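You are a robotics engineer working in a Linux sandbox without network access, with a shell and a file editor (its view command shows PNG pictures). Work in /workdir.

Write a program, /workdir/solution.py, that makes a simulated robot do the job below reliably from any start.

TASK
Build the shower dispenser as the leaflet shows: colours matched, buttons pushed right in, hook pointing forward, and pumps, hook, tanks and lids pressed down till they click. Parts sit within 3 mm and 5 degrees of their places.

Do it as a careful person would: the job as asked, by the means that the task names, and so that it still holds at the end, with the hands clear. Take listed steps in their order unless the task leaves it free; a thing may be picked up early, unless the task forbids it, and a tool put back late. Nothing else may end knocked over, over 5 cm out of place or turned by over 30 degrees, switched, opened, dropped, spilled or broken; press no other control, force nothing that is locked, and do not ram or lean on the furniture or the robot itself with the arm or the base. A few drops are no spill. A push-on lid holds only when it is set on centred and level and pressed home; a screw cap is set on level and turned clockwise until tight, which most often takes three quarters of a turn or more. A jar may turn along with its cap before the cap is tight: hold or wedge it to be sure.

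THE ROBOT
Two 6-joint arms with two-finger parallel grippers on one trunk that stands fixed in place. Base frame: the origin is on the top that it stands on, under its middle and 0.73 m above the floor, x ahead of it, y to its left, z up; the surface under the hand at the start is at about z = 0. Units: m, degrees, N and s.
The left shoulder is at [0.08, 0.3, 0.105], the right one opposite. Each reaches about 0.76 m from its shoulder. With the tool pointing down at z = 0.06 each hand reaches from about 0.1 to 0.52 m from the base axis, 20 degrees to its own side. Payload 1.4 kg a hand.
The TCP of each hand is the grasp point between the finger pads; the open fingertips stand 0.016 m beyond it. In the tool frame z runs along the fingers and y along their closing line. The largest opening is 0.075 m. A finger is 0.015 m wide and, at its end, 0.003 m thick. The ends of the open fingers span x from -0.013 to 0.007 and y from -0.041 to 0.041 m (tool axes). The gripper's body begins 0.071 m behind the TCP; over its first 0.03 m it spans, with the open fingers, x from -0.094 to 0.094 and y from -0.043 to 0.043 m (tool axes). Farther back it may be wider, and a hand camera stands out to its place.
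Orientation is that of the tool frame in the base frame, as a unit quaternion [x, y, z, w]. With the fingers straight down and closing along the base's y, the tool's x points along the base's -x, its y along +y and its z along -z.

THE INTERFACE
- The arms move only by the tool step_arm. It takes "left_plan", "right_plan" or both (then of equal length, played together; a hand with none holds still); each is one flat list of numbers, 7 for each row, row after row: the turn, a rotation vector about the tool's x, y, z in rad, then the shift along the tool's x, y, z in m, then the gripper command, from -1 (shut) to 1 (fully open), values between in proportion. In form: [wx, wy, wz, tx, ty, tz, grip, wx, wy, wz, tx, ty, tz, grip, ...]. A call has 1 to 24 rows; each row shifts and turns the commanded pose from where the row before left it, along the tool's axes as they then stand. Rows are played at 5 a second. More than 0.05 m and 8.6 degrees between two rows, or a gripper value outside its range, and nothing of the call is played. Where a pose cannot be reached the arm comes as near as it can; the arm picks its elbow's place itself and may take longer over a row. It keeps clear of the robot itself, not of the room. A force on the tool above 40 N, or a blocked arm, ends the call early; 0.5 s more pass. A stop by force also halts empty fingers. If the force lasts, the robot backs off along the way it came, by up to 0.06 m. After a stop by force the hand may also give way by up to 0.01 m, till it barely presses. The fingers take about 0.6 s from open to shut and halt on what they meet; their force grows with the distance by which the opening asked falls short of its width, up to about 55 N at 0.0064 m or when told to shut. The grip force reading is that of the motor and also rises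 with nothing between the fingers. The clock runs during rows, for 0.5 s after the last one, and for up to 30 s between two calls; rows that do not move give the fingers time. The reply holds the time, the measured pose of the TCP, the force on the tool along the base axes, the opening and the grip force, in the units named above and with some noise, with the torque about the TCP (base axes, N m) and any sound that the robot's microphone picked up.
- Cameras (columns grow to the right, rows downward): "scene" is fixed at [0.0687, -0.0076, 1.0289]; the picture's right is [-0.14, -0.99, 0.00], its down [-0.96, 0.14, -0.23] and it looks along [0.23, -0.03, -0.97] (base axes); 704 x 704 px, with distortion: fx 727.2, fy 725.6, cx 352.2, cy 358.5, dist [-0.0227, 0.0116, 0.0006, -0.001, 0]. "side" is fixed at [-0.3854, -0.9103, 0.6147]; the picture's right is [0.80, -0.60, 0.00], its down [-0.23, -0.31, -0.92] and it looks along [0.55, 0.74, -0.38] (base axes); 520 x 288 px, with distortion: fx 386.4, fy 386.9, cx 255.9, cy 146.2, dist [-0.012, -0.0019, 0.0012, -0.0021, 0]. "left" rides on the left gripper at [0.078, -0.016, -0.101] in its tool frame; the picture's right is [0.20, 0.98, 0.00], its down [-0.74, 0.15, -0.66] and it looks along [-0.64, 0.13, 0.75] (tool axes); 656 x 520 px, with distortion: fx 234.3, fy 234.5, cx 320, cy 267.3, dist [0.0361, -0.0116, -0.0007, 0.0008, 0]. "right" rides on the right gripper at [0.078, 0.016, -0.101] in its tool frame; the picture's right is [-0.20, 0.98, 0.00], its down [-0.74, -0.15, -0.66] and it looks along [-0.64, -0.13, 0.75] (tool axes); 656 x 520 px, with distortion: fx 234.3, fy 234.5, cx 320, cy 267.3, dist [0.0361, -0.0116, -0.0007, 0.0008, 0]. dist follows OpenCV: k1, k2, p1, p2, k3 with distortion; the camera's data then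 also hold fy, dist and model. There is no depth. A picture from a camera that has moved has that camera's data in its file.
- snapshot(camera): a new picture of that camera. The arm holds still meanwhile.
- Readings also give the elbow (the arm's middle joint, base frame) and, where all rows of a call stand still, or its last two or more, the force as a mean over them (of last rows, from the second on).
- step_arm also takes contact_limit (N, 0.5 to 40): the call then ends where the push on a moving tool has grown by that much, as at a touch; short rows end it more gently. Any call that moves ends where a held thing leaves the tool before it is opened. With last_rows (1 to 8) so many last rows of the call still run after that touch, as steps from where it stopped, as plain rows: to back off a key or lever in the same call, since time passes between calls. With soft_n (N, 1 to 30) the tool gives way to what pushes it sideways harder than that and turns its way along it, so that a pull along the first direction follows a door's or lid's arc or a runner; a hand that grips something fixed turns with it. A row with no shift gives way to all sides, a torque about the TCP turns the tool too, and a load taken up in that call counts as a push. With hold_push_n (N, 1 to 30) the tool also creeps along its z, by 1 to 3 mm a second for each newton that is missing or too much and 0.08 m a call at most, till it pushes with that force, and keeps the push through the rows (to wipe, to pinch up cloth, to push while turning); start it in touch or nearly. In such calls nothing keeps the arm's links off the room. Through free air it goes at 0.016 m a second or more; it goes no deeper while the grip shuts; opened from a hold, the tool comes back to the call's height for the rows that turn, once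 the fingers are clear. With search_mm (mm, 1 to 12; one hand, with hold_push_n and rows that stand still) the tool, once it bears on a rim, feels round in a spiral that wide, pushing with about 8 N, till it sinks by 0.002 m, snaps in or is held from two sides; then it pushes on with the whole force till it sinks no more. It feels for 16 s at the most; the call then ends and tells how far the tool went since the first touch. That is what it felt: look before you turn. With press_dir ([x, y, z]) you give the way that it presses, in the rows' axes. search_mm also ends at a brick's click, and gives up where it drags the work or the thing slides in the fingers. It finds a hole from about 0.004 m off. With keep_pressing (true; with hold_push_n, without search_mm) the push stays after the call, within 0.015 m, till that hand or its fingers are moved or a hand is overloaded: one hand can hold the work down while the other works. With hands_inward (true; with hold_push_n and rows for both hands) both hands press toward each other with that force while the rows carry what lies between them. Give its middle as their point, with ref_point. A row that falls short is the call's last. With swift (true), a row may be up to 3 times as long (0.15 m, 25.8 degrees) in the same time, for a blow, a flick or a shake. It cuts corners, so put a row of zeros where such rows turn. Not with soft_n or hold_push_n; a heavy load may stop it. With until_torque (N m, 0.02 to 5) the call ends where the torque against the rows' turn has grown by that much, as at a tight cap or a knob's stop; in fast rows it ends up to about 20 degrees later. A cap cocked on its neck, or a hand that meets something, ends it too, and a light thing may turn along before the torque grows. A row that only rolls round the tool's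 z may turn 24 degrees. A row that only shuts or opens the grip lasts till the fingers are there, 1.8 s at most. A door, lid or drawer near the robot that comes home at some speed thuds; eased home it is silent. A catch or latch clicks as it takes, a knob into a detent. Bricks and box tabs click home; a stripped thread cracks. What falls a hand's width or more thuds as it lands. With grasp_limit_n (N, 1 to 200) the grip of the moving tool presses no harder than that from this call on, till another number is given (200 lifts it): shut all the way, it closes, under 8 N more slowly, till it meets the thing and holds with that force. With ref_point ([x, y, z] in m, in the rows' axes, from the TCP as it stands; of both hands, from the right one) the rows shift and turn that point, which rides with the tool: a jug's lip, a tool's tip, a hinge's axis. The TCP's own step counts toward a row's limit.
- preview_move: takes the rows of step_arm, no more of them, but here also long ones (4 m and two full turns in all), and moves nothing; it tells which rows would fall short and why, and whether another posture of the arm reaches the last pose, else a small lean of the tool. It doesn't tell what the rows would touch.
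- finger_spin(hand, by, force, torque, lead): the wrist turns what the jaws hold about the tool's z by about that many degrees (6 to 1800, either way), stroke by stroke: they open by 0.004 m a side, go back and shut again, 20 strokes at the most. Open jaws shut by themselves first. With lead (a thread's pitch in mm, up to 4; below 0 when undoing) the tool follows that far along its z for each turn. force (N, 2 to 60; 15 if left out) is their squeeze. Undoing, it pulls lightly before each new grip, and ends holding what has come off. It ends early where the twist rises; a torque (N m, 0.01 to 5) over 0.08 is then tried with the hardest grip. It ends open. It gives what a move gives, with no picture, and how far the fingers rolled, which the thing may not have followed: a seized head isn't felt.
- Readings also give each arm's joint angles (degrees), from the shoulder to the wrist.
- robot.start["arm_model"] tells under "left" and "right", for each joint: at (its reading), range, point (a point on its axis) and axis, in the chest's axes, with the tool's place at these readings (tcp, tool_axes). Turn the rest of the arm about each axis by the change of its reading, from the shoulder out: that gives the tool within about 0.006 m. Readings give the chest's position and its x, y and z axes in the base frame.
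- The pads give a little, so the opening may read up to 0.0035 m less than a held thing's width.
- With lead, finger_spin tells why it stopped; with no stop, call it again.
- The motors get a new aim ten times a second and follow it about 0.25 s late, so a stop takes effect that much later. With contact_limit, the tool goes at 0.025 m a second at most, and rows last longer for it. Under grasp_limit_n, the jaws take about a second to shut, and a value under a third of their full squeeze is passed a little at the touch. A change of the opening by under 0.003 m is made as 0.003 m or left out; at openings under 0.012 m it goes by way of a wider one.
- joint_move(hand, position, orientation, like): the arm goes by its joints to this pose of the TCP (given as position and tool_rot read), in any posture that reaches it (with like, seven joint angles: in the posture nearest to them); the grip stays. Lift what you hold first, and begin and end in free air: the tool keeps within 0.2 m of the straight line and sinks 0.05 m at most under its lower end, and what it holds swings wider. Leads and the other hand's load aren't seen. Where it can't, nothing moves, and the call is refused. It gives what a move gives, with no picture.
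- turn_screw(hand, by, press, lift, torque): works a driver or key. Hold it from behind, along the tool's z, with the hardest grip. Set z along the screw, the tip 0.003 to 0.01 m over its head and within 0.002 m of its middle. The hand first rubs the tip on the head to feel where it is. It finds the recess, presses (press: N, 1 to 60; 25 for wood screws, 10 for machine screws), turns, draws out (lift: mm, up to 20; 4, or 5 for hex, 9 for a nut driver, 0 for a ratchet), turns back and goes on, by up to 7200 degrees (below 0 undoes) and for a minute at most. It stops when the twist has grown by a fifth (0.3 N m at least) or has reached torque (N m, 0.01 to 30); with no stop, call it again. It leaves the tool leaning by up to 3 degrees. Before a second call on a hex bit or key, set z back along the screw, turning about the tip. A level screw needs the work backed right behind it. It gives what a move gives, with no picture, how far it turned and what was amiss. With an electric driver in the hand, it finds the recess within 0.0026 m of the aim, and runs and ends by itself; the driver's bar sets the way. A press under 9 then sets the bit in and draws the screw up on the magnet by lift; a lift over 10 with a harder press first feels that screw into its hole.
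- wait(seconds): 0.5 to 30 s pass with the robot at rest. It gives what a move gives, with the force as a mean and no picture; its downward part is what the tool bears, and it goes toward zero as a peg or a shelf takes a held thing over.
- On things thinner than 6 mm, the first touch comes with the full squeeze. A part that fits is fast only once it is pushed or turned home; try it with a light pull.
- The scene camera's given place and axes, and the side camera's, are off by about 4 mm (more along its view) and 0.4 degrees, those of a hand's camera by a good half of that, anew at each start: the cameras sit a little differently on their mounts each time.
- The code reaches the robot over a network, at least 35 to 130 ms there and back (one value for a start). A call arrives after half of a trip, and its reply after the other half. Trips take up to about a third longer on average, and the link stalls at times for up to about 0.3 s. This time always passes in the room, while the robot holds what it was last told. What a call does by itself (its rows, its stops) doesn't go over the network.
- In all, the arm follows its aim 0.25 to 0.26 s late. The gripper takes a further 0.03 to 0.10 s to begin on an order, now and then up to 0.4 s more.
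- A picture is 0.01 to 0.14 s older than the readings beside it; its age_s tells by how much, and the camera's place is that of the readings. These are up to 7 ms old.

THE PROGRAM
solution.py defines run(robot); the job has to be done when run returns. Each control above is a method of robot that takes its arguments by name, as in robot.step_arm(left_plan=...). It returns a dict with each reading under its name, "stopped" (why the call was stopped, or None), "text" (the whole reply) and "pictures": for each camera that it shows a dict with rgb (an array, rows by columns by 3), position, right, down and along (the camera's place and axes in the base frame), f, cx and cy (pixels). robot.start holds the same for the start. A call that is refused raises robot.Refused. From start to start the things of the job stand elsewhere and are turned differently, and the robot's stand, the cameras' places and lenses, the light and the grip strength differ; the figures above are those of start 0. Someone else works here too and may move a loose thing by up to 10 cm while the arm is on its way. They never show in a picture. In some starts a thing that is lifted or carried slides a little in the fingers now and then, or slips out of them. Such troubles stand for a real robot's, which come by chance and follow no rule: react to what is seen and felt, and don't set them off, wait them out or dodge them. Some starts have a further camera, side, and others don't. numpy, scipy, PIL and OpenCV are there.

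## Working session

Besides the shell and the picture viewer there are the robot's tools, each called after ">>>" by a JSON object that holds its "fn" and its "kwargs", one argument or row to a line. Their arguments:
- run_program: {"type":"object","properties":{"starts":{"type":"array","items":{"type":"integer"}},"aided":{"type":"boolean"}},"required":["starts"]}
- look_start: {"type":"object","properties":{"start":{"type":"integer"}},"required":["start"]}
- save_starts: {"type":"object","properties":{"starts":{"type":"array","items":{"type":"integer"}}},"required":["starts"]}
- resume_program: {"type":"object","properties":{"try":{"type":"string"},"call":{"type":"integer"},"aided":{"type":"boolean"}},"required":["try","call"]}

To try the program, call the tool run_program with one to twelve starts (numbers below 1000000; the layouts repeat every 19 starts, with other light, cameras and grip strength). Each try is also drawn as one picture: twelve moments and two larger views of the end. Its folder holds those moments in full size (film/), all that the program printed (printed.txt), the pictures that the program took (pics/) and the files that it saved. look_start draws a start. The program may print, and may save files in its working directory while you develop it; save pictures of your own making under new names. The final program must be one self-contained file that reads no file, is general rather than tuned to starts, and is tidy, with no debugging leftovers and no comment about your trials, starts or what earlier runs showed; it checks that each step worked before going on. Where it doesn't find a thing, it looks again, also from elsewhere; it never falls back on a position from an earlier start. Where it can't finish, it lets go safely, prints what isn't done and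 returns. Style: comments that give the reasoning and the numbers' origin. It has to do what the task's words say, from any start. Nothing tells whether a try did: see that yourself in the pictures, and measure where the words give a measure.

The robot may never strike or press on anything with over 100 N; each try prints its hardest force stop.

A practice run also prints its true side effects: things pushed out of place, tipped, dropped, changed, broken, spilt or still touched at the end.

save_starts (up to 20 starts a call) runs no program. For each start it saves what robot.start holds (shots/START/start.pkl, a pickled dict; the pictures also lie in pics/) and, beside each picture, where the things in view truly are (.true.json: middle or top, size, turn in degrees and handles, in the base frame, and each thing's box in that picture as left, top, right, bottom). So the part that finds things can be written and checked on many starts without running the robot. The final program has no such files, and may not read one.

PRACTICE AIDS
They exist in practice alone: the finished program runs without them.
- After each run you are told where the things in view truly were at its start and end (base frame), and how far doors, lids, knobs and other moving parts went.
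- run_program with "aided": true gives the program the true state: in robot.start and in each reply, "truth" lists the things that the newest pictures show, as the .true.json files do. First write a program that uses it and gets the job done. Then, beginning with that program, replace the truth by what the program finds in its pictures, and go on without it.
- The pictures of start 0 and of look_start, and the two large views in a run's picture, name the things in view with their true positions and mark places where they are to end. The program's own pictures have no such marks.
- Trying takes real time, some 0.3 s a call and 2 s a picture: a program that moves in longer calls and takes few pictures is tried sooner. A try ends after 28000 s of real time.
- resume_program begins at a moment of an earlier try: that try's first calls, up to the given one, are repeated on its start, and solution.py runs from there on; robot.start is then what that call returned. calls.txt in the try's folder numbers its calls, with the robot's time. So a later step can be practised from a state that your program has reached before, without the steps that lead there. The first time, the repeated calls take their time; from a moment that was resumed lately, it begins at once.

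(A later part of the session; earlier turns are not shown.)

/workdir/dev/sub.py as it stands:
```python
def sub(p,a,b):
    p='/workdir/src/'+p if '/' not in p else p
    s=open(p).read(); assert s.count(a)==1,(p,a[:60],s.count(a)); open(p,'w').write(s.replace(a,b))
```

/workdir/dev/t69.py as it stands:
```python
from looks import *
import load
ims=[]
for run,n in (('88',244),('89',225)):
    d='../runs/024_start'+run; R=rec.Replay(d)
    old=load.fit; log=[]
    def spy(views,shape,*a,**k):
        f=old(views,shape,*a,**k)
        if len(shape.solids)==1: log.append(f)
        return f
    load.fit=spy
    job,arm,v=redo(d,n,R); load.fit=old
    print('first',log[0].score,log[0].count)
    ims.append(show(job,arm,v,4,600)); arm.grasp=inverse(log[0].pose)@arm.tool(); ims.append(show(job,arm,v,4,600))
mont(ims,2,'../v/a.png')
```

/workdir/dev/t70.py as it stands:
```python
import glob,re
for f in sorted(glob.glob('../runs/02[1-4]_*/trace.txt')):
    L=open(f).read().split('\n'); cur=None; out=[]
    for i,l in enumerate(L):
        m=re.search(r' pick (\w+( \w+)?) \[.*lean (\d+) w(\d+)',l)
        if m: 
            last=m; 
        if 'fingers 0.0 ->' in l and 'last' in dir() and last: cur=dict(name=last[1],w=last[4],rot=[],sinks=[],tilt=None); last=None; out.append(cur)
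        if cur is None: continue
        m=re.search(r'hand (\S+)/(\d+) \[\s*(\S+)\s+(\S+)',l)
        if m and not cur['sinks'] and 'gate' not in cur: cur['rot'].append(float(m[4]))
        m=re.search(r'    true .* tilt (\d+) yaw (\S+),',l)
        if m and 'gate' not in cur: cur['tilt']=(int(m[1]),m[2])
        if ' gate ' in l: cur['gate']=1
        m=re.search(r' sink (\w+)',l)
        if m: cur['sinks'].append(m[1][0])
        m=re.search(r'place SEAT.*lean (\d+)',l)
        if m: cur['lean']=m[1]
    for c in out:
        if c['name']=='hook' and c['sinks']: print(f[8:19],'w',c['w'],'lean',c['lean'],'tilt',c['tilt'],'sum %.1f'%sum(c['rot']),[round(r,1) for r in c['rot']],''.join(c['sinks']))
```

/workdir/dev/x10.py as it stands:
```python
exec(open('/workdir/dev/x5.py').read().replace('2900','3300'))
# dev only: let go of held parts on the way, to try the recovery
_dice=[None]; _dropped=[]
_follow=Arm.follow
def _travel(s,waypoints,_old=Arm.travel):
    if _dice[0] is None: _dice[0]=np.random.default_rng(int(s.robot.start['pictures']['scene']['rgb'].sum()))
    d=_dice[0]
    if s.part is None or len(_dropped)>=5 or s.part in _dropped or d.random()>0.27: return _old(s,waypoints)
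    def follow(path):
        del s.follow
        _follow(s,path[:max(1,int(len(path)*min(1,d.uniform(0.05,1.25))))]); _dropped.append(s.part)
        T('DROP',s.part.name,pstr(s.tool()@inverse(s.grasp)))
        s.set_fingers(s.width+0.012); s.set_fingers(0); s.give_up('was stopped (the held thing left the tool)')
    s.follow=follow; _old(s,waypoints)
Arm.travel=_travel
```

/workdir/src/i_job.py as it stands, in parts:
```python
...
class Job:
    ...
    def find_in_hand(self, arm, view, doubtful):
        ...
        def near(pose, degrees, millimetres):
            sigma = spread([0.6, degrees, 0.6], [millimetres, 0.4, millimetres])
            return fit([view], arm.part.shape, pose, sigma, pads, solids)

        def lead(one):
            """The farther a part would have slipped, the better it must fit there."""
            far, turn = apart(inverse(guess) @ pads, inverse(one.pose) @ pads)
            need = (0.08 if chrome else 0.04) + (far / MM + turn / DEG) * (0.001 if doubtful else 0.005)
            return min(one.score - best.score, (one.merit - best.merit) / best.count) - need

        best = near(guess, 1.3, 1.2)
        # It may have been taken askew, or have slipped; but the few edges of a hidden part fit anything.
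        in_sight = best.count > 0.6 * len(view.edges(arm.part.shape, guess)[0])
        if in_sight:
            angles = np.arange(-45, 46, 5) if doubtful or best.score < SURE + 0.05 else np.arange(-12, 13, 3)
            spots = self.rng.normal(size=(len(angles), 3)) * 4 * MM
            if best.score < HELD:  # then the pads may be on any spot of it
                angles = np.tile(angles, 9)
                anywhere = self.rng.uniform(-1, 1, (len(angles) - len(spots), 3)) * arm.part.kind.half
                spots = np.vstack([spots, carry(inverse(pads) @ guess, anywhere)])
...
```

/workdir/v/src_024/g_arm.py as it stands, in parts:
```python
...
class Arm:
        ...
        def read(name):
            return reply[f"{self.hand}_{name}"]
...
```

```bash
cd /workdir/dev; cat >> t70.py <<'E'
E
python3 - <<'E'
s=open('t70.py').read()
s=s.replace("import glob,re","import glob,re,numpy as np\nALL=[]")
s=s[:s.index("    for c in out:")]+'''    ALL+=[dict(c,run=f[8:19]) for c in out if c['sinks'] and c['tilt']]
for k in 'pump button hook tank lid'.split():
    C=[c for c in ALL if c['name'].endswith(k) and not (k=='lid' and c['run'][:3]=='023')]
    s=np.array([abs(sum(c['rot'])) for c in C]); t=np.array([c['tilt'][0] for c in C]); t=np.minimum(t,180-t); n=np.array([len(c['sinks']) for c in C])
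    print(k,len(C),'first-peck %.2f'%np.mean(n==1),'pecks>3',(n>3).sum(),' | '.join('sum %d-%d: n%d tilt %.1f pecks %.1f'%(a,b,m.sum(),t[m].mean(),n[m].mean()) for a,b in ((0,1),(1,2),(2,4),(4,99)) for m in [(s>=a)&(s<b)] if m.any()))
    print('    ',[(c['run'][1:3]+c['run'][9:],round(sum(c['rot']),1),c['tilt'][0],len(c['sinks'])) for c in C if abs(sum(c['rot']))>=4 or len(c['sinks'])>3][:16])
'''
open('t71.py','w').write(s)
E
python3 t71.py | cut -c1-420; sed -i "s/for run,n in .*/for run,n in (('87',368),('80',393)):/; s/len(shape.solids)==1/shape.chrome/" t69.py; python3 t69.py 2>&1 | grep -v "reg " | cut -c1-150
```

```text
pump 123 first-peck 0.99 pecks>3 0 sum 0-1: n116 tilt 0.3 pecks 1.0 | sum 1-2: n7 tilt 0.1 pecks 1.0
     []
button 117 first-peck 0.91 pecks>3 1 sum 0-1: n49 tilt 1.2 pecks 1.2 | sum 1-2: n64 tilt 1.6 pecks 1.0 | sum 2-4: n3 tilt 2.0 pecks 1.3 | sum 4-99: n1 tilt 1.0 pecks 2.0
     [('2164', 5.3, 1, 2), ('2375', -0.2, 1, 5)]
hook 43 first-peck 0.74 pecks>3 8 sum 0-1: n18 tilt 4.1 pecks 1.4 | sum 1-2: n10 tilt 1.3 pecks 1.8 | sum 2-4: n12 tilt 1.9 pecks 1.6 | sum 4-99: n3 tilt 5.3 pecks 9.0
     [('2271', 0.5, 1, 4), ('2275', -0.1, 2, 4), ('2280', 1.5, 5, 6), ('2361', -7.4, 6, 9), ('2361', -3.5, 3, 7), ('2385', -1.2, 1, 4), ('2480', -5.3, 4, 9), ('2487', -6.7, 6, 9)]
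tank 115 first-peck 0.97 pecks>3 2 sum 0-1: n86 tilt 0.3 pecks 1.1 | sum 1-2: n8 tilt 1.0 pecks 1.0 | sum 2-4: n18 tilt 2.5 pecks 1.0 | sum 4-99: n3 tilt 2.7 pecks 1.0
     [('2164', 4.0, 4, 1), ('2275', -1.0, 1, 8), ('2358', -6.1, 0, 1), ('2381', 0.4, 2, 4), ('2490', 4.5, 4, 1)]
lid 82 first-peck 0.82 pecks>3 6 sum 0-1: n36 tilt 0.6 pecks 1.6 | sum 1-2: n10 tilt 2.1 pecks 2.5 | sum 2-4: n35 tilt 3.2 pecks 1.2 | sum 4-99: n1 tilt 6.0 pecks 1.0
     [('2270', 0.2, 0, 9), ('2275', -1.1, 3, 9), ('2275', 0.6, 1, 8), ('2275', -4.6, 6, 1), ('2275', -3.1, 3, 4), ('2486', 1.4, 2, 5), ('2487', -2.2, 3, 4)]
 368    0.0   hand 0.82/49 [-0.45 -6.53 -0.79 -1.88  0.62  1.15] gap 15.1
 368    0.0     true [ -84. -178.   76.] tilt 0 yaw -90.0, est-true [-1.5 -1.5 -0.6]
first 0.610606630302753 52
 393    0.0   hand 0.62/83 [-0.01 -2.04  0.13 -0.13 -0.19 -1.25] gap 23.0
 393    0.0     true [ -7. -97.  91.] tilt 0 yaw -91.0, est-true [-0.6 -1.  -1.1]
first 0.6153850018480997 83
```

```bash
cd /workdir/dev; python3 - <<'E'
from sub import sub
sub('i_job.py','''        best = near(guess, 1.3, 1.2)
''','''        best = near(guess, 0.4 if chrome else 1.3, 1.2)  # mirror images would turn chrome by 2 degrees a look
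''')
E
timeout 250 python3 hands.py hook 4 | cut -c1-260; timeout 200 python3 ghost.py 5 8 2>&1 | tail -4 | cut -c1-200; python3 build.py x10.py; rm -rf ../v/src_025; cp -r ../src ../v/src_025
```

```text
hook 46 err [1.51 4.32] tilt [0.71 4.89] score [0.29 0.46 0.56] count [62. 67.] cpu 3.3
 off: 20.31:352(10,0,0.40) 22.80:420(9,19,0.46) 22.80:452(30,57,0.28) 22.80:471(30,57,0.29)
 slides found 0.22; scores of the missed [0.37 0.51 0.67]
5 ok   [ 0.32 -0.04]  n 20 23s 
6 ok   [ 0.32 -0.09]  n 20 20s 
7 ok   [0.32 0.01]  n 17 15s 
2378 lines
```

>>> {"fn": "run_program", "kwargs": {
  "starts": [81,92,93,94,95,96,97,98,99,100,101,102],
  "aided": true
}}

```text
start 81: the program ran to its end; ended at 1644 s after 687 calls; force stops 0; side effects: none; picture: runs/025_start81/film.png
truly, at the start (base frame, m): blue push button middle [0.186, -0.42, 0.023], turned -8.0 degrees; pink push button middle [0.227, 0.078, 0.023], turned 151.0 degrees; green push button middle [0.237, 0.185, 0.023], turned -90.0 degrees; pump unit middle [0.474, 0.017, 0.018], turned 42.0 degrees; blue shampoo tank middle [0.401, -0.286, 0.039], turned -94.0 degrees; blue tank lid middle [0.309, 0.22, 0.021], turned 88.0 degrees; pump unit middle [0.438, -0.135, 0.024], turned -129.0 degrees; pink conditioner tank middle [0.434, 0.187, 0.039], turned -82.0 degrees; pink tank lid middle [0.398, -0.418, 0.021], turned 116.0 degrees; pump unit middle [0.322, -0.265, 0.035], turned -90.0 degrees; green body wash tank middle [0.412, 0.105, 0.06], turned -90.0 degrees; green tank lid middle [0.322, -0.35, 0.021], turned -90.0 degrees; flannel hook middle [0.276, -0.257, 0.02], turned 73.0 degrees; small yellow t-shirt middle [0.407, 0.429, 0.028], its own corners (two of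 the hem, then the upper outer ends) [[0.344, 0.447, 0.002], [0.373, 0.36, 0.002], [0.403, 0.333, 0.001], [0.363, 0.511, 0.001]], the middle of its top edge [0.507, 0.408, 0.002], 20% lying open; dispenser body middle [0.318, -0.088, 0.057], turned -90.0 degrees; brown work board middle [0.322, -0.075, 0.01], turned -90.0 degrees
truly, at the end (base frame, m): blue push button middle [0.28, -0.011, 0.037], turned -90.0 degrees; pink push button middle [0.28, -0.076, 0.037], turned 90.0 degrees; green push button middle [0.28, -0.139, 0.037], turned -90.0 degrees; pump unit middle [0.325, -0.075, 0.055], turned -139.0 degrees; blue shampoo tank middle [0.325, -0.011, 0.11], turned 180.0 degrees; blue tank lid middle [0.325, -0.011, 0.16], turned 0.0 degrees; pump unit middle [0.325, -0.011, 0.055], turned -147.0 degrees; pink conditioner tank middle [0.325, -0.075, 0.11], turned -90.0 degrees; pink tank lid middle [0.325, -0.075, 0.16], turned -179.0 degrees; pump unit middle [0.325, -0.139, 0.055], turned 63.0 degrees; green body wash tank middle [0.325, -0.139, 0.11], turned -90.0 degrees; green tank lid middle [0.325, -0.139, 0.16], turned 90.0 degrees; flannel hook middle [0.31, -0.186, 0.062], turned -90.0 degrees
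Setback: the right arm was stopped (the held thing left the tool).
Setback: the right arm was stopped (the held thing left the tool).
Setback: the pink lid has shifted in the fingers.
Setback: the right arm was stopped (the held thing left the tool).
All parts are in their places.

start 92: the program ran to its end; ended at 1438 s after 620 calls; force stops 0; side effects: none; picture: runs/025_start92/film.png
truly, at the start (base frame, m): blue push button middle [0.187, -0.495, 0.023], turned 79.0 degrees; pink push button middle [0.251, -0.036, 0.023], turned -161.0 degrees; green push button middle [0.237, 0.085, 0.023], turned -90.0 degrees; pump unit middle [0.404, -0.242, 0.024], turned 64.0 degrees; blue shampoo tank middle [0.45, -0.429, 0.039], turned 1.0 degrees; blue tank lid middle [0.295, 0.146, 0.021], turned 174.0 degrees; pump unit middle [0.409, -0.176, 0.024], turned 106.0 degrees; pink conditioner tank middle [0.356, 0.051, 0.039], turned -73.0 degrees; pink tank lid middle [0.436, -0.503, 0.021], turned -81.0 degrees; pump unit middle [0.324, -0.509, 0.024], turned 154.0 degrees; green body wash tank middle [0.445, -0.057, 0.04], turned -157.0 degrees; green tank lid middle [0.322, -0.45, 0.021], turned -90.0 degrees; flannel hook middle [0.256, -0.385, 0.02], turned -147.0 degrees; small yellow t-shirt middle [0.407, 0.329, 0.028], its own corners (two of the hem, then the upper outer ends) [[0.344, 0.347, 0.002], [0.373, 0.26, 0.002], [0.403, 0.233, 0.001], [0.363, 0.411, 0.001]], the middle of its top edge [0.507, 0.308, 0.002], 20% lying open; dispenser body middle [0.318, -0.188, 0.057], turned -90.0 degrees; brown work board middle [0.322, -0.175, 0.01], turned -90.0 degrees
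truly, at the end (base frame, m): blue push button middle [0.281, -0.111, 0.037], turned 90.0 degrees; pink push button middle [0.281, -0.174, 0.037], turned -90.0 degrees; green push button middle [0.281, -0.239, 0.037], turned -90.0 degrees; pump unit middle [0.326, -0.239, 0.055], turned -121.0 degrees; blue shampoo tank middle [0.473, -0.29, 0.038], turned 0.0 degrees; blue tank lid middle [0.295, 0.146, 0.021], turned 174.0 degrees; pump unit middle [0.326, -0.111, 0.055], turned 142.0 degrees; pink conditioner tank middle [0.326, -0.175, 0.11], turned -90.0 degrees; pink tank lid middle [0.436, -0.503, 0.021], turned -81.0 degrees; pump unit middle [0.326, -0.175, 0.055], turned 153.0 degrees; green body wash tank middle [0.326, -0.239, 0.11], turned -178.0 degrees; green tank lid middle [0.322, -0.45, 0.021], turned -90.0 degrees; flannel hook middle [0.31, -0.285, 0.062], turned -89.0 degrees
Setback: the right arm was stopped (the held thing left the tool).
Setback: the left arm was stopped (out of reach).
Setback: the left arm was stopped (the held thing left the tool).
Setback: the right arm was stopped (the held thing left the tool).
Setback: there is no way to take the blue tank.
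Setback: there is no way to take the blue tank.
Setback: there is no way to take the blue tank.
Setback: there is no way to take the blue tank.
Setback: there is no way to take the blue tank.
Setback: there is no way to take the blue tank.
Setback: there is no way to take the blue tank.
Setback: there is no way to take the blue tank.
failed <run_path>.Trouble: the blue tank does not go home
Not done: blue tank, blue lid, pink lid, green lid.

start 93: the program ran to its end; ended at 227 s after 73 calls; force stops 0; side effects: none; picture: runs/025_start93/film.png
truly, at the start (base frame, m): blue push button middle [0.226, -0.283, 0.023], turned -72.0 degrees; pink push button middle [0.237, 0.205, 0.023], turned -90.0 degrees; green push button middle [0.204, 0.301, 0.023], turned 19.0 degrees; pump unit middle [0.432, 0.121, 0.024], turned -31.0 degrees; blue shampoo tank middle [0.377, -0.165, 0.039], turned 81.0 degrees; blue tank lid middle [0.356, 0.353, 0.021], turned 18.0 degrees; pump unit middle [0.293, 0.193, 0.024], turned 159.0 degrees; pink conditioner tank middle [0.441, 0.307, 0.039], turned 19.0 degrees; pink tank lid middle [0.431, -0.303, 0.021], turned -150.0 degrees; pump unit middle [0.452, -0.141, 0.024], turned -14.0 degrees; green body wash tank middle [0.441, 0.191, 0.039], turned -12.0 degrees; green tank lid middle [0.342, -0.275, 0.021], turned -147.0 degrees; flannel hook middle [0.234, -0.165, 0.036], turned -90.0 degrees; small yellow t-shirt middle [0.407, 0.529, 0.028], its own corners (two of the hem, then the upper outer ends) [[0.344, 0.547, 0.002], [0.373, 0.46, 0.002], [0.403, 0.433, 0.001], [0.363, 0.611, 0.001]], the middle of its top edge [0.507, 0.508, 0.002], 20% lying open; brown work board middle [0.322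, 0.025, 0.01], turned -90.0 degrees; dispenser body middle [0.318, 0.012, 0.057], turned -90.0 degrees
truly, at the end (base frame, m): blue push button middle [0.226, -0.283, 0.023], turned -72.0 degrees; pink push button middle [0.237, 0.205, 0.023], turned -90.0 degrees; green push button middle [0.204, 0.301, 0.023], turned 19.0 degrees; pump unit middle [0.433, 0.123, 0.024], turned 59.0 degrees; blue shampoo tank middle [0.377, -0.165, 0.039], turned 81.0 degrees; blue tank lid middle [0.356, 0.353, 0.021], turned 18.0 degrees; pump unit middle [0.329, -0.068, 0.074], turned -65.0 degrees; pink conditioner tank middle [0.441, 0.307, 0.039], turned 19.0 degrees; pink tank lid middle [0.431, -0.303, 0.021], turned -150.0 degrees; pump unit middle [0.452, -0.142, 0.024], turned -102.0 degrees; green body wash tank middle [0.441, 0.191, 0.039], turned -12.0 degrees; green tank lid middle [0.342, -0.275, 0.021], turned -147.0 degrees; flannel hook middle [0.234, -0.165, 0.036], turned -90.0 degrees
Setback: the left arm was stopped (the held thing left the tool).
Setback: Can't pickle <class '<run_path>.Fit'>: import of module '<run_path>' failed.
Setback: Can't pickle <class '<run_path>.Fit'>: import of module '<run_path>' failed.
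Setback: Can't pickle <class '<run_path>.Fit'>: import of module '<run_path>' failed.
Setback: Can't pickle <class '<run_path>.Fit'>: import of module '<run_path>' failed.
Setback: Can't pickle <class '<run_path>.Fit'>: import of module '<run_path>' failed.
Setback: Can't pickle <class '<run_path>.Fit'>: import of module '<run_path>' failed.
Setback: Can't pickle <class '<run_path>.Fit'>: import of module '<run_path>' failed.
Setback: Can't pickle <class '<run_path>.Fit'>: import of module '<run_path>' failed.
Setback: Can't pickle <class '<run_path>.Fit'>: import of module '<run_path>' failed.
Setback: Can't pickle <class '<run_path>.Fit'>: import of module '<run_path>' failed.
Setback: Can't pickle <class '<run_path>.Fit'>: import of module '<run_path>' failed.
Setback: Can't pickle <class '<run_path>.Fit'>: import of module '<run_path>' failed.
Setback: Can't pickle <class '<run_path>.Fit'>: import of module '<run_path>' failed.
Setback: Can't pickle <class '<run_path>.Fit'>: import of module '<run_path>' failed.
Setback: Can't pickle <class '<run_path>.Fit'>: import of module '<run_path>' failed.
Setback: Can't pickle <class '<run_path>.Fit'>: import of module '<run_path>' failed.
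Setback: Can't pickle <class '<run_path>.Fit'>: import of module '<run_path>' failed.
Setback: Can't pickle <class '<run_path>.Fit'>: import of module '<run_path>' failed.
Setback: Can't pickle <class '<run_path>.Fit'>: import of module '<run_path>' failed.
Setback: Can't pickle <class '<run_path>.Fit'>: import of module '<run_path>' failed.
failed <run_path>.Trouble: there were too many setbacks
Not done: pump, pump, pump, blue button, pink button, green button, hook, blue tank, pink tank, green tank, blue lid, pink lid, green lid.

start 94: the program ran to its end; ended at 1235 s after 518 calls; force stops 0; side effects: none; picture: runs/025_start94/film.png
truly, at the start (base frame, m): blue push button middle [0.147, -0.228, 0.023], turned 138.0 degrees; pink push button middle [0.206, 0.229, 0.023], turned 164.0 degrees; green push button middle [0.15, 0.329, 0.023], turned -23.0 degrees; pump unit middle [0.434, 0.247, 0.012], turned 0.0 degrees; blue shampoo tank middle [0.355, -0.114, 0.039], turned 136.0 degrees; blue tank lid middle [0.272, 0.38, 0.021], turned -90.0 degrees; pump unit middle [0.34, 0.149, 0.024], turned -162.0 degrees; pink conditioner tank middle [0.355, 0.318, 0.039], turned -22.0 degrees; pink tank lid middle [0.393, -0.239, 0.021], turned 128.0 degrees; pump unit middle [0.427, -0.171, 0.017], turned -26.0 degrees; green body wash tank middle [0.323, 0.224, 0.039], turned -36.0 degrees; green tank lid middle [0.263, -0.272, 0.021], turned -92.0 degrees; flannel hook middle [0.228, -0.125, 0.02], turned -122.0 degrees; dispenser leaflet middle [0.542, 0.075, 0.133], turned -90.0 degrees; dispenser body middle [0.268, 0.062, 0.057], turned -90.0 degrees; brown work board middle [0.272, 0.075, 0.01], turned -90.0 degrees
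truly, at the end (base frame, m): blue push button middle [0.229, 0.138, 0.037], turned -90.0 degrees; pink push button middle [0.229, 0.075, 0.037], turned 90.0 degrees; green push button middle [0.23, 0.011, 0.037], turned 91.0 degrees; pump unit middle [0.275, 0.139, 0.055], turned -83.0 degrees; blue shampoo tank middle [0.275, 0.139, 0.11], turned 90.0 degrees; blue tank lid middle [0.272, 0.38, 0.021], turned -90.0 degrees; pump unit middle [0.275, 0.075, 0.055], turned 168.0 degrees; pink conditioner tank middle [0.275, 0.075, 0.11], turned 1.0 degrees; pink tank lid middle [0.393, -0.239, 0.021], turned 128.0 degrees; pump unit middle [0.275, 0.011, 0.055], turned 174.0 degrees; green body wash tank middle [0.158, -0.051, 0.06], turned -120.0 degrees; green tank lid middle [0.263, -0.272, 0.021], turned -92.0 degrees; flannel hook middle [0.26, -0.036, 0.062], turned -90.0 degrees; small yellow t-shirt middle [0.357, 0.579, 0.028], its own corners (two of the hem, then the upper outer ends) [[0.294, 0.597, 0.002], [0.323, 0.51, 0.002], [0.353, 0.483, 0.001], [0.313, 0.661, 0.001]], the middle of its top edge [0.457, 0.558, 0.002], 20% lying open
Setback: the left arm was stopped (the held thing left the tool).
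Setback: the right arm was stopped (the held thing left the tool).
Setback: the right arm was stopped (the held thing left the tool).
Setback: Can't pickle <class '<run_path>.Fit'>: import of module '<run_path>' failed.
Setback: Can't pickle <class '<run_path>.Fit'>: import of module '<run_path>' failed.
Setback: Can't pickle <class '<run_path>.Fit'>: import of module '<run_path>' failed.
Setback: Can't pickle <class '<run_path>.Fit'>: import of module '<run_path>' failed.
Setback: Can't pickle <class '<run_path>.Fit'>: import of module '<run_path>' failed.
Setback: Can't pickle <class '<run_path>.Fit'>: import of module '<run_path>' failed.
Setback: Can't pickle <class '<run_path>.Fit'>: import of module '<run_path>' failed.
Setback: Can't pickle <class '<run_path>.Fit'>: import of module '<run_path>' failed.
Setback: Can't pickle <class '<run_path>.Fit'>: import of module '<run_path>' failed.
Setback: Can't pickle <class '<run_path>.Fit'>: import of module '<run_path>' failed.
Setback: Can't pickle <class '<run_path>.Fit'>: import of module '<run_path>' failed.
Setback: Can't pickle <class '<run_path>.Fit'>: import of module '<run_path>' failed.
Setback: Can't pickle <class '<run_path>.Fit'>: import of module '<run_path>' failed.
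Setback: Can't pickle <class '<run_path>.Fit'>: import of module '<run_path>' failed.
Setback: Can't pickle <class '<run_path>.Fit'>: import of module '<run_path>' failed.
Setback: Can't pickle <class '<run_path>.Fit'>: import of module '<run_path>' failed.
Setback: Can't pickle <class '<run_path>.Fit'>: import of module '<run_path>' failed.
Setback: Can't pickle <class '<run_path>.Fit'>: import of module '<run_path>' failed.
failed <run_path>.Trouble: there were too many setbacks
Not done: green tank, blue lid, pink lid, green lid.

start 95: the program ran to its end; ended at 2042 s after 883 calls; force stops 0; side effects: none; picture: runs/025_start95/film.png
truly, at the start (base frame, m): blue push button middle [0.257, -0.278, 0.023], turned 70.0 degrees; pink push button middle [0.255, 0.2, 0.023], turned 135.0 degrees; green push button middle [0.196, 0.261, 0.023], turned 82.0 degrees; pump unit middle [0.488, 0.269, 0.012], turned 53.0 degrees; blue shampoo tank middle [0.366, -0.174, 0.039], turned 85.0 degrees; blue tank lid middle [0.31, 0.34, 0.021], turned -80.0 degrees; pump unit middle [0.336, 0.217, 0.024], turned 64.0 degrees; pink conditioner tank middle [0.412, 0.305, 0.06], turned -90.0 degrees; pink tank lid middle [0.448, -0.261, 0.021], turned -148.0 degrees; pump unit middle [0.356, -0.303, 0.024], turned 158.0 degrees; green body wash tank middle [0.408, 0.168, 0.039], turned 168.0 degrees; green tank lid middle [0.322, -0.25, 0.021], turned -90.0 degrees; flannel hook middle [0.242, -0.149, 0.02], turned -110.0 degrees; small yellow t-shirt middle [0.407, 0.529, 0.028], its own corners (two of the hem, then the upper outer ends) [[0.344, 0.547, 0.002], [0.373, 0.46, 0.002], [0.403, 0.433, 0.001], [0.363, 0.611, 0.001]], the middle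 of its top edge [0.507, 0.508, 0.002], 20% lying open; brown work board middle [0.322, 0.025, 0.01], turned -90.0 degrees; dispenser body middle [0.318, 0.012, 0.057], turned -90.0 degrees
truly, at the end (base frame, m): blue push button middle [0.28, 0.088, 0.037], turned 90.0 degrees; pink push button middle [0.28, 0.025, 0.037], turned 90.0 degrees; green push button middle [0.28, -0.039, 0.037], turned 90.0 degrees; pump unit middle [0.325, 0.025, 0.055], turned 173.0 degrees; blue shampoo tank middle [0.325, 0.089, 0.11], turned 91.0 degrees; blue tank lid middle [0.325, 0.089, 0.16], turned -90.0 degrees; pump unit middle [0.325, 0.089, 0.055], turned 65.0 degrees; pink conditioner tank middle [0.325, 0.025, 0.11], turned -90.0 degrees; pink tank lid middle [0.325, 0.025, 0.16], turned -90.0 degrees; pump unit middle [0.325, -0.039, 0.055], turned -159.0 degrees; green body wash tank middle [0.325, -0.039, 0.11], turned -180.0 degrees; green tank lid middle [0.325, -0.039, 0.16], turned -89.0 degrees; flannel hook middle [0.31, -0.086, 0.062], turned -90.0 degrees
Setback: the left arm was stopped (the held thing left the tool).
Setback: the left arm was stopped (the held thing left the tool).
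Setback: the right arm was stopped (the held thing left the tool).
Setback: the hook does not go into its seat.
Setback: the pink tank is not where it was.
Setback: the right arm was stopped (the held thing left the tool).
All parts are in their places.

start 96: the program ran to its end; ended at 688 s after 243 calls; force stops 0; side effects: none; picture: runs/025_start96/film.png
truly, at the start (base frame, m): blue push button middle [0.226, -0.324, 0.023], turned -95.0 degrees; pink push button middle [0.218, 0.113, 0.023], turned -90.0 degrees; green push button middle [0.252, 0.262, 0.023], turned -32.0 degrees; pump unit middle [0.415, -0.134, 0.024], turned -130.0 degrees; blue shampoo tank middle [0.42, -0.199, 0.039], turned -2.0 degrees; blue tank lid middle [0.322, 0.28, 0.021], turned -90.0 degrees; pump unit middle [0.406, -0.08, 0.024], turned -160.0 degrees; pink conditioner tank middle [0.455, 0.279, 0.039], turned -35.0 degrees; pink tank lid middle [0.352, -0.407, 0.016], turned -162.0 degrees; pump unit middle [0.488, -0.26, 0.012], turned 54.0 degrees; green body wash tank middle [0.393, 0.173, 0.039], turned 174.0 degrees; green tank lid middle [0.308, -0.319, 0.021], turned 180.0 degrees; flannel hook middle [0.277, -0.196, 0.02], turned -80.0 degrees; small yellow t-shirt middle [0.407, 0.479, 0.028], its own corners (two of the hem, then the upper outer ends) [[0.344, 0.497, 0.002], [0.373, 0.41, 0.002], [0.403, 0.383, 0.001], [0.363, 0.561, 0.001]], the middle of its top edge [0.507, 0.458, 0.002], 20% lying open; dispenser body middle [0.318, -0.038, 0.057], turned -90.0 degrees; brown work board middle [0.322, -0.025, 0.01], turned -90.0 degrees
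truly, at the end (base frame, m): blue push button middle [0.226, -0.324, 0.023], turned -95.0 degrees; pink push button middle [0.218, 0.113, 0.023], turned -90.0 degrees; green push button middle [0.252, 0.262, 0.023], turned -32.0 degrees; pump unit middle [0.325, -0.025, 0.055], turned 113.0 degrees; blue shampoo tank middle [0.42, -0.199, 0.039], turned -2.0 degrees; blue tank lid middle [0.322, 0.28, 0.021], turned -90.0 degrees; pump unit middle [0.325, -0.089, 0.055], turned -9.0 degrees; pink conditioner tank middle [0.455, 0.279, 0.039], turned -35.0 degrees; pink tank lid middle [0.352, -0.408, 0.016], turned -163.0 degrees; pump unit middle [0.476, -0.068, 0.012], turned -9.0 degrees; green body wash tank middle [0.393, 0.173, 0.039], turned 174.0 degrees; green tank lid middle [0.308, -0.319, 0.021], turned 180.0 degrees; flannel hook middle [0.277, -0.196, 0.02], turned -80.0 degrees
Setback: the right arm was stopped (the held thing left the tool).
Setback: the left arm was stopped (the held thing left the tool).
Setback: the left arm was stopped (stopped in row 16 (left hand): the held thing left the tool; the commanded pose is now the measured one).
Setback: the right arm was stopped (the held thing left the tool).
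Setback: there is no way to take the pump.
Setback: there is no way to take the pump.
Setback: there is no way to take the pump.
Setback: there is no way to take the pump.
Setback: there is no way to take the pump.
Setback: there is no way to take the pump.
Setback: there is no way to take the pump.
Setback: there is no way to take the pump.
failed <run_path>.Trouble: the pump does not go home
Not done: pump, blue button, pink button, green button, hook, blue tank, pink tank, green tank, blue lid, pink lid, green lid.

start 97: the program ran to its end; ended at 1507 s after 644 calls; force stops 0; side effects: none; picture: runs/025_start97/film.png
truly, at the start (base frame, m): blue push button middle [0.274, -0.345, 0.019], turned 6.0 degrees; pink push button middle [0.234, 0.187, 0.023], turned -90.0 degrees; green push button middle [0.237, 0.285, 0.023], turned -90.0 degrees; pump unit middle [0.293, 0.221, 0.024], turned -171.0 degrees; blue shampoo tank middle [0.432, -0.167, 0.039], turned -2.0 degrees; blue tank lid middle [0.322, 0.33, 0.021], turned -90.0 degrees; pump unit middle [0.333, 0.265, 0.024], turned -88.0 degrees; pink conditioner tank middle [0.448, 0.263, 0.039], turned -11.0 degrees; pink tank lid middle [0.412, -0.275, 0.021], turned -90.0 degrees; pump unit middle [0.426, -0.351, 0.017], turned -142.0 degrees; green body wash tank middle [0.412, 0.158, 0.039], turned -44.0 degrees; green tank lid middle [0.325, -0.235, 0.021], turned 149.0 degrees; flannel hook middle [0.254, -0.186, 0.02], turned -158.0 degrees; small yellow t-shirt middle [0.407, 0.529, 0.028], its own corners (two of the hem, then the upper outer ends) [[0.344, 0.547, 0.002], [0.373, 0.46, 0.002], [0.403, 0.433, 0.001], [0.363, 0.611, 0.001]], the middle of its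 top edge [0.507, 0.508, 0.002], 20% lying open; brown work board middle [0.322, 0.025, 0.01], turned -90.0 degrees; dispenser body middle [0.318, 0.012, 0.057], turned -90.0 degrees
truly, at the end (base frame, m): blue push button middle [0.28, 0.089, 0.037], turned 90.0 degrees; pink push button middle [0.28, 0.025, 0.037], turned -90.0 degrees; green push button middle [0.28, -0.039, 0.037], turned -90.0 degrees; pump unit middle [0.325, 0.089, 0.055], turned -155.0 degrees; blue shampoo tank middle [0.325, 0.089, 0.11], turned 0.0 degrees; blue tank lid middle [0.325, 0.089, 0.16], turned 91.0 degrees; pump unit middle [0.325, -0.039, 0.055], turned -179.0 degrees; pink conditioner tank middle [0.325, 0.025, 0.11], turned -90.0 degrees; pink tank lid middle [0.325, 0.025, 0.16], turned 90.0 degrees; pump unit middle [0.325, 0.025, 0.055], turned 148.0 degrees; green body wash tank middle [0.325, -0.039, 0.11], turned -90.0 degrees; green tank lid middle [0.325, -0.039, 0.16], turned 91.0 degrees; flannel hook middle [0.31, -0.085, 0.062], turned -91.0 degrees
Setback: the left arm was stopped (the held thing left the tool).
Setback: the left arm is held up.
Setback: the right arm was stopped (the held thing left the tool).
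All parts are in their places.

start 98: the program ran to its end; ended at 1829 s after 759 calls; force stops 0; side effects: none; picture: runs/025_start98/film.png
truly, at the start (base frame, m): blue push button middle [0.226, -0.241, 0.023], turned -123.0 degrees; pink push button middle [0.277, 0.244, 0.023], turned 51.0 degrees; green push button middle [0.198, 0.365, 0.023], turned -33.0 degrees; pump unit middle [0.45, 0.158, 0.024], turned 148.0 degrees; blue shampoo tank middle [0.412, -0.125, 0.06], turned -90.0 degrees; blue tank lid middle [0.305, 0.404, 0.021], turned 13.0 degrees; pump unit middle [0.477, 0.294, 0.017], turned 23.0 degrees; pink conditioner tank middle [0.445, 0.368, 0.039], turned 40.0 degrees; pink tank lid middle [0.451, -0.293, 0.018], turned 179.0 degrees; pump unit middle [0.347, -0.276, 0.024], turned 133.0 degrees; green body wash tank middle [0.369, 0.285, 0.039], turned 175.0 degrees; green tank lid middle [0.335, -0.153, 0.021], turned -134.0 degrees; flannel hook middle [0.235, -0.136, 0.02], turned 91.0 degrees; dispenser body middle [0.318, 0.062, 0.057], turned -90.0 degrees; brown work board middle [0.322, 0.075, 0.01], turned -90.0 degrees; small yellow t-shirt middle [0.407, 0.579, 0.028], its own corners (two of the hem, then the upper outer ends) [[0.344, 0.597, 0.002], [0.373, 0.51, 0.002], [0.403, 0.483, 0.001], [0.363, 0.661, 0.001]], the middle of its top edge [0.507, 0.558, 0.002], 20% lying open
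truly, at the end (base frame, m): blue push button middle [0.28, 0.139, 0.037], turned -90.0 degrees; pink push button middle [0.28, 0.075, 0.037], turned 90.0 degrees; green push button middle [0.28, 0.011, 0.037], turned -90.0 degrees; pump unit middle [0.325, 0.011, 0.055], turned 147.0 degrees; blue shampoo tank middle [0.325, 0.139, 0.11], turned -89.0 degrees; blue tank lid middle [0.325, 0.139, 0.16], turned -179.0 degrees; pump unit middle [0.325, 0.075, 0.055], turned 136.0 degrees; pink conditioner tank middle [0.325, 0.075, 0.11], turned -90.0 degrees; pink tank lid middle [0.325, 0.075, 0.16], turned 1.0 degrees; pump unit middle [0.325, 0.139, 0.055], turned -151.0 degrees; green body wash tank middle [0.325, 0.011, 0.11], turned 0.0 degrees; green tank lid middle [0.325, 0.011, 0.16], turned 89.0 degrees; flannel hook middle [0.31, -0.035, 0.062], turned -90.0 degrees
Setback: the right arm was stopped (the held thing left the tool).
Setback: the right arm was stopped (the held thing left the tool).
Setback: the right arm was stopped (the held thing left the tool).
Setback: the pink button has shifted in the fingers.
Setback: the left arm was stopped (the held thing left the tool).
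Setback: the left arm was stopped (the held thing left the tool).
All parts are in their places.

start 99: the program ran to its end; ended at 843 s after 269 calls; force stops 0; side effects: none; picture: runs/025_start99/film.png
truly, at the start (base frame, m): blue push button middle [0.237, -0.235, 0.023], turned -90.0 degrees; pink push button middle [0.237, 0.148, 0.023], turned 145.0 degrees; green push button middle [0.223, 0.231, 0.023], turned 12.0 degrees; pump unit middle [0.343, 0.172, 0.024], turned -130.0 degrees; blue shampoo tank middle [0.412, -0.175, 0.06], turned -90.0 degrees; blue tank lid middle [0.322, 0.33, 0.021], turned -90.0 degrees; pump unit middle [0.472, 0.328, 0.018], turned 26.0 degrees; pink conditioner tank middle [0.406, 0.328, 0.039], turned -82.0 degrees; pink tank lid middle [0.439, -0.302, 0.021], turned -179.0 degrees; pump unit middle [0.462, -0.115, 0.024], turned -93.0 degrees; green body wash tank middle [0.446, 0.207, 0.039], turned 9.0 degrees; green tank lid middle [0.33, -0.272, 0.021], turned -78.0 degrees; flannel hook middle [0.267, -0.168, 0.02], turned -72.0 degrees; small yellow t-shirt middle [0.407, 0.529, 0.028], its own corners (two of the hem, then the upper outer ends) [[0.344, 0.547, 0.002], [0.373, 0.46, 0.002], [0.403, 0.433, 0.001], [0.363, 0.611, 0.001]], the middle of its top edge [0.507, 0.508, 0.002], 20% lying open; brown work board middle [0.322, 0.025, 0.01], turned -90.0 degrees; dispenser body middle [0.318, 0.012, 0.057], turned -90.0 degrees
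truly, at the end (base frame, m): blue push button middle [0.237, -0.235, 0.023], turned -90.0 degrees; pink push button middle [0.237, 0.148, 0.023], turned 145.0 degrees; green push button middle [0.223, 0.231, 0.023], turned 12.0 degrees; pump unit middle [0.058, -0.011, 0.012], turned -13.0 degrees; blue shampoo tank middle [0.412, -0.175, 0.06], turned -90.0 degrees; blue tank lid middle [0.322, 0.33, 0.021], turned -90.0 degrees; pump unit middle [0.325, 0.089, 0.055], turned -148.0 degrees; pink conditioner tank middle [0.406, 0.328, 0.039], turned -84.0 degrees; pink tank lid middle [0.439, -0.302, 0.021], turned -179.0 degrees; pump unit middle [0.325, -0.039, 0.055], turned -119.0 degrees; green body wash tank middle [0.446, 0.207, 0.039], turned 9.0 degrees; green tank lid middle [0.33, -0.272, 0.021], turned -78.0 degrees; flannel hook middle [0.267, -0.168, 0.02], turned -73.0 degrees
Setback: the left arm was stopped (the held thing left the tool).
Setback: the left arm was stopped (out of reach).
Setback: the right arm was stopped (out of reach).
Setback: the left arm was stopped (out of reach).
Setback: the left arm was stopped (out of reach).
Setback: the right arm was stopped (out of reach).
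Setback: the right arm was stopped (out of reach).
Setback: the right arm was stopped (out of reach).
Setback: the left arm was stopped (out of reach).
Setback: the left arm was stopped (out of reach).
Setback: the right arm was stopped (out of reach).
Setback: the pump is not where it was.
Setback: the left arm was stopped (out of reach).
Setback: the left arm was stopped (out of reach).
Setback: the left arm was stopped (out of reach).
failed <run_path>.Trouble: the pump does not go home
Not done: pump, blue button, pink button, green button, hook, blue tank, pink tank, green tank, blue lid, pink lid, green lid.

start 100: the program ran to its end; ended at 436 s after 154 calls; force stops 0; side effects: none; picture: runs/025_start100/film.png
truly, at the start (base frame, m): blue push button middle [0.186, -0.42, 0.023], turned -8.0 degrees; pink push button middle [0.227, 0.078, 0.023], turned 151.0 degrees; green push button middle [0.237, 0.185, 0.023], turned -90.0 degrees; pump unit middle [0.474, 0.017, 0.018], turned 42.0 degrees; blue shampoo tank middle [0.401, -0.286, 0.039], turned -94.0 degrees; blue tank lid middle [0.309, 0.22, 0.021], turned 88.0 degrees; pump unit middle [0.438, -0.135, 0.024], turned -129.0 degrees; pink conditioner tank middle [0.434, 0.187, 0.039], turned -82.0 degrees; pink tank lid middle [0.398, -0.418, 0.021], turned 116.0 degrees; pump unit middle [0.322, -0.265, 0.035], turned -90.0 degrees; green body wash tank middle [0.412, 0.105, 0.06], turned -90.0 degrees; green tank lid middle [0.322, -0.35, 0.021], turned -90.0 degrees; flannel hook middle [0.276, -0.257, 0.02], turned 73.0 degrees; small yellow t-shirt middle [0.407, 0.429, 0.028], its own corners (two of the hem, then the upper outer ends) [[0.344, 0.447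, 0.002], [0.373, 0.36, 0.002], [0.403, 0.333, 0.001], [0.363, 0.511, 0.001]], the middle of its top edge [0.507, 0.408, 0.002], 20% lying open; dispenser body middle [0.318, -0.088, 0.057], turned -90.0 degrees; brown work board middle [0.322, -0.075, 0.01], turned -90.0 degrees
truly, at the end (base frame, m): blue push button middle [0.186, -0.42, 0.023], turned -9.0 degrees; pink push button middle [0.227, 0.078, 0.023], turned 151.0 degrees; green push button middle [0.237, 0.185, 0.023], turned -90.0 degrees; pump unit middle [0.334, -0.066, 0.074], turned 144.0 degrees; blue shampoo tank middle [0.401, -0.286, 0.039], turned -100.0 degrees; blue tank lid middle [0.309, 0.22, 0.021], turned 88.0 degrees; pump unit middle [0.325, -0.011, 0.055], turned -158.0 degrees; pink conditioner tank middle [0.434, 0.187, 0.039], turned -88.0 degrees; pink tank lid middle [0.398, -0.418, 0.021], turned 116.0 degrees; pump unit middle [0.361, -0.258, 0.024], turned 133.0 degrees; green body wash tank middle [0.307, 0.12, 0.06], turned -120.0 degrees; green tank lid middle [0.322, -0.35, 0.021], turned -90.0 degrees; flannel hook middle [0.276, -0.256, 0.02], turned 74.0 degrees
Setback: the right arm was stopped (the held thing left the tool).
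Setback: the right arm was stopped (the held thing left the tool).
Setback: the left arm was stopped (the held thing left the tool).
Setback: Can't pickle <class '<run_path>.Fit'>: import of module '<run_path>' failed.
Setback: Can't pickle <class '<run_path>.Fit'>: import of module '<run_path>' failed.
Setback: Can't pickle <class '<run_path>.Fit'>: import of module '<run_path>' failed.
Setback: Can't pickle <class '<run_path>.Fit'>: import of module '<run_path>' failed.
Setback: Can't pickle <class '<run_path>.Fit'>: import of module '<run_path>' failed.
Setback: Can't pickle <class '<run_path>.Fit'>: import of module '<run_path>' failed.
Setback: Can't pickle <class '<run_path>.Fit'>: import of module '<run_path>' failed.
Setback: Can't pickle <class '<run_path>.Fit'>: import of module '<run_path>' failed.
Setback: Can't pickle <class '<run_path>.Fit'>: import of module '<run_path>' failed.
Setback: Can't pickle <class '<run_path>.Fit'>: import of module '<run_path>' failed.
Setback: Can't pickle <class '<run_path>.Fit'>: import of module '<run_path>' failed.
Setback: Can't pickle <class '<run_path>.Fit'>: import of module '<run_path>' failed.
Setback: Can't pickle <class '<run_path>.Fit'>: import of module '<run_path>' failed.
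Setback: Can't pickle <class '<run_path>.Fit'>: import of module '<run_path>' failed.
Setback: Can't pickle <class '<run_path>.Fit'>: import of module '<run_path>' failed.
Setback: Can't pickle <class '<run_path>.Fit'>: import of module '<run_path>' failed.
Setback: Can't pickle <class '<run_path>.Fit'>: import of module '<run_path>' failed.
Setback: Can't pickle <class '<run_path>.Fit'>: import of module '<run_path>' failed.
failed <run_path>.Trouble: there were too many setbacks
Not done: pump, pump, blue button, pink button, green button, hook, blue tank, pink tank, green tank, blue lid, pink lid, green lid.

start 101: the program ran to its end; ended at 3410 s after 1776 calls; force stops 0; side effects: none; picture: runs/025_start101/film.png
truly, at the start (base frame, m): blue push button middle [0.149, -0.266, 0.023], turned -117.0 degrees; pink push button middle [0.163, 0.201, 0.023], turned 29.0 degrees; green push button middle [0.163, 0.308, 0.023], turned -176.0 degrees; pump unit middle [0.355, -0.025, 0.024], turned -114.0 degrees; blue shampoo tank middle [0.321, -0.106, 0.039], turned 154.0 degrees; blue tank lid middle [0.238, 0.404, 0.021], turned 87.0 degrees; pump unit middle [0.273, 0.243, 0.024], turned 128.0 degrees; pink conditioner tank middle [0.344, 0.363, 0.039], turned 99.0 degrees; pink tank lid middle [0.359, -0.2, 0.021], turned 93.0 degrees; pump unit middle [0.285, -0.284, 0.024], turned -157.0 degrees; green body wash tank middle [0.356, 0.21, 0.039], turned -70.0 degrees; green tank lid middle [0.272, -0.2, 0.021], turned -90.0 degrees; flannel hook middle [0.184, -0.115, 0.036], turned -90.0 degrees; dispenser leaflet middle [0.535, 0.166, 0.133], turned -90.0 degrees; brown work board middle [0.272, 0.075, 0.01], turned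 -90.0 degrees; dispenser body middle [0.268, 0.062, 0.057], turned -90.0 degrees
truly, at the end (base frame, m): blue push button middle [0.23, 0.138, 0.037], turned 89.0 degrees; pink push button middle [0.231, 0.075, 0.037], turned 90.0 degrees; green push button middle [0.231, 0.01, 0.037], turned 90.0 degrees; pump unit middle [0.276, 0.011, 0.055], turned -180.0 degrees; blue shampoo tank middle [0.276, 0.139, 0.11], turned 180.0 degrees; blue tank lid middle [0.276, 0.139, 0.16], turned -90.0 degrees; pump unit middle [0.276, 0.139, 0.055], turned 173.0 degrees; pink conditioner tank middle [0.276, 0.075, 0.11], turned 177.0 degrees; pink tank lid middle [0.268, -0.137, 0.021], turned 150.0 degrees; pump unit middle [0.276, 0.075, 0.055], turned -156.0 degrees; green body wash tank middle [0.276, 0.011, 0.11], turned 0.0 degrees; green tank lid middle [0.276, 0.011, 0.16], turned -180.0 degrees; flannel hook middle [0.26, -0.036, 0.062], turned -90.0 degrees; small yellow t-shirt middle [0.357, 0.579, 0.028], its own corners (two of the hem, then the upper outer ends) [[0.294, 0.597, 0.002], [0.323, 0.51, 0.002], [0.353, 0.483, 0.001], [0.313, 0.661, 0.001]], the middle of its top edge [0.457, 0.558, 0.002], 20% lying open
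Setback: the left arm was stopped (the held thing left the tool).
Setback: the left arm was stopped (the held thing left the tool).
Setback: the right arm was stopped (the held thing left the tool).
Setback: the right arm was stopped (out of reach).
Setback: the left arm was stopped (the held thing left the tool).
Setback: the right arm was stopped (the held thing left the tool).
Setback: the pink lid does not go into its seat.
Setback: the pink lid does not go into its seat.
Setback: the pink lid does not go into its seat.
Setback: the pink lid does not go into its seat.
Setback: the pink lid does not go into its seat.
Setback: the pink lid does not go into its seat.
Setback: the pink lid does not go into its seat.
Setback: the pink lid does not go into its seat.
Setback: the pink lid does not go into its seat.
failed <run_path>.Cap
Not done: pink lid.

start 102: the program ran to its end; ended at 396 s after 140 calls; force stops 0; side effects: none; picture: runs/025_start102/film.png
truly, at the start (base frame, m): blue push button middle [0.218, -0.228, 0.023], turned 78.0 degrees; pink push button middle [0.224, 0.147, 0.023], turned 32.0 degrees; green push button middle [0.233, 0.264, 0.023], turned 169.0 degrees; pump unit middle [0.414, 0.294, 0.024], turned -14.0 degrees; blue shampoo tank middle [0.384, -0.152, 0.039], turned 161.0 degrees; blue tank lid middle [0.323, 0.344, 0.021], turned 140.0 degrees; pump unit middle [0.498, 0.352, 0.012], turned -127.0 degrees; pink conditioner tank middle [0.435, 0.224, 0.039], turned -68.0 degrees; pink tank lid middle [0.331, -0.238, 0.021], turned -111.0 degrees; pump unit middle [0.433, -0.291, 0.024], turned 158.0 degrees; green body wash tank middle [0.445, 0.142, 0.039], turned 118.0 degrees; green tank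 lid middle [0.296, -0.354, 0.016], turned -49.0 degrees; flannel hook middle [0.223, -0.16, 0.02], turned 35.0 degrees; small yellow t-shirt middle [0.407, 0.529, 0.028], its own corners (two of the hem, then the upper outer ends) [[0.344, 0.547, 0.002], [0.373, 0.46, 0.002], [0.403, 0.433, 0.001], [0.363, 0.611, 0.001]], the middle of its top edge [0.507, 0.508, 0.002], 20% lying open; brown work board middle [0.322, 0.025, 0.01], turned -90.0 degrees; dispenser body middle [0.318, 0.012, 0.057], turned -90.0 degrees
truly, at the end (base frame, m): blue push button middle [0.218, -0.228, 0.023], turned 78.0 degrees; pink push button middle [0.224, 0.147, 0.023], turned 32.0 degrees; green push button middle [0.233, 0.264, 0.023], turned 169.0 degrees; pump unit middle [0.414, 0.294, 0.024], turned -14.0 degrees; blue shampoo tank middle [0.384, -0.152, 0.039], turned 160.0 degrees; blue tank lid middle [0.323, 0.344, 0.021], turned 139.0 degrees; pump unit middle [0.337, 0.0, 0.074], turned 3.0 degrees; pink conditioner tank middle [0.435, 0.224, 0.039], turned -66.0 degrees; pink tank lid middle [0.331, -0.238, 0.021], turned -111.0 degrees; pump unit middle [0.325, -0.039, 0.055], turned -177.0 degrees; green body wash tank middle [0.444, 0.142, 0.039], turned 13.0 degrees; green tank lid middle [0.296, -0.354, 0.016], turned -50.0 degrees; flannel hook middle [0.223, -0.16, 0.02], turned 35.0 degrees
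Setback: the right arm was stopped (the held thing left the tool).
Setback: Can't pickle <class '<run_path>.Fit'>: import of module '<run_path>' failed.
Setback: Can't pickle <class '<run_path>.Fit'>: import of module '<run_path>' failed.
Setback: Can't pickle <class '<run_path>.Fit'>: import of module '<run_path>' failed.
Setback: Can't pickle <class '<run_path>.Fit'>: import of module '<run_path>' failed.
Setback: Can't pickle <class '<run_path>.Fit'>: import of module '<run_path>' failed.
Setback: Can't pickle <class '<run_path>.Fit'>: import of module '<run_path>' failed.
Setback: Can't pickle <class '<run_path>.Fit'>: import of module '<run_path>' failed.
Setback: Can't pickle <class '<run_path>.Fit'>: import of module '<run_path>' failed.
Setback: Can't pickle <class '<run_path>.Fit'>: import of module '<run_path>' failed.
Setback: Can't pickle <class '<run_path>.Fit'>: import of module '<run_path>' failed.
Setback: Can't pickle <class '<run_path>.Fit'>: import of module '<run_path>' failed.
Setback: Can't pickle <class '<run_path>.Fit'>: import of module '<run_path>' failed.
Setback: Can't pickle <class '<run_path>.Fit'>: import of module '<run_path>' failed.
Setback: Can't pickle <class '<run_path>.Fit'>: import of module '<run_path>' failed.
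Setback: Can't pickle <class '<run_path>.Fit'>: import of module '<run_path>' failed.
Setback: Can't pickle <class '<run_path>.Fit'>: import of module '<run_path>' failed.
Setback: Can't pickle <class '<run_path>.Fit'>: import of module '<run_path>' failed.
Setback: Can't pickle <class '<run_path>.Fit'>: import of module '<run_path>' failed.
Setback: Can't pickle <class '<run_path>.Fit'>: import of module '<run_path>' failed.
Setback: Can't pickle <class '<run_path>.Fit'>: import of module '<run_path>' failed.
failed <run_path>.Trouble: there were too many setbacks
Not done: pump, pump, blue button, pink button, green button, hook, blue tank, pink tank, green tank, blue lid, pink lid, green lid.
```

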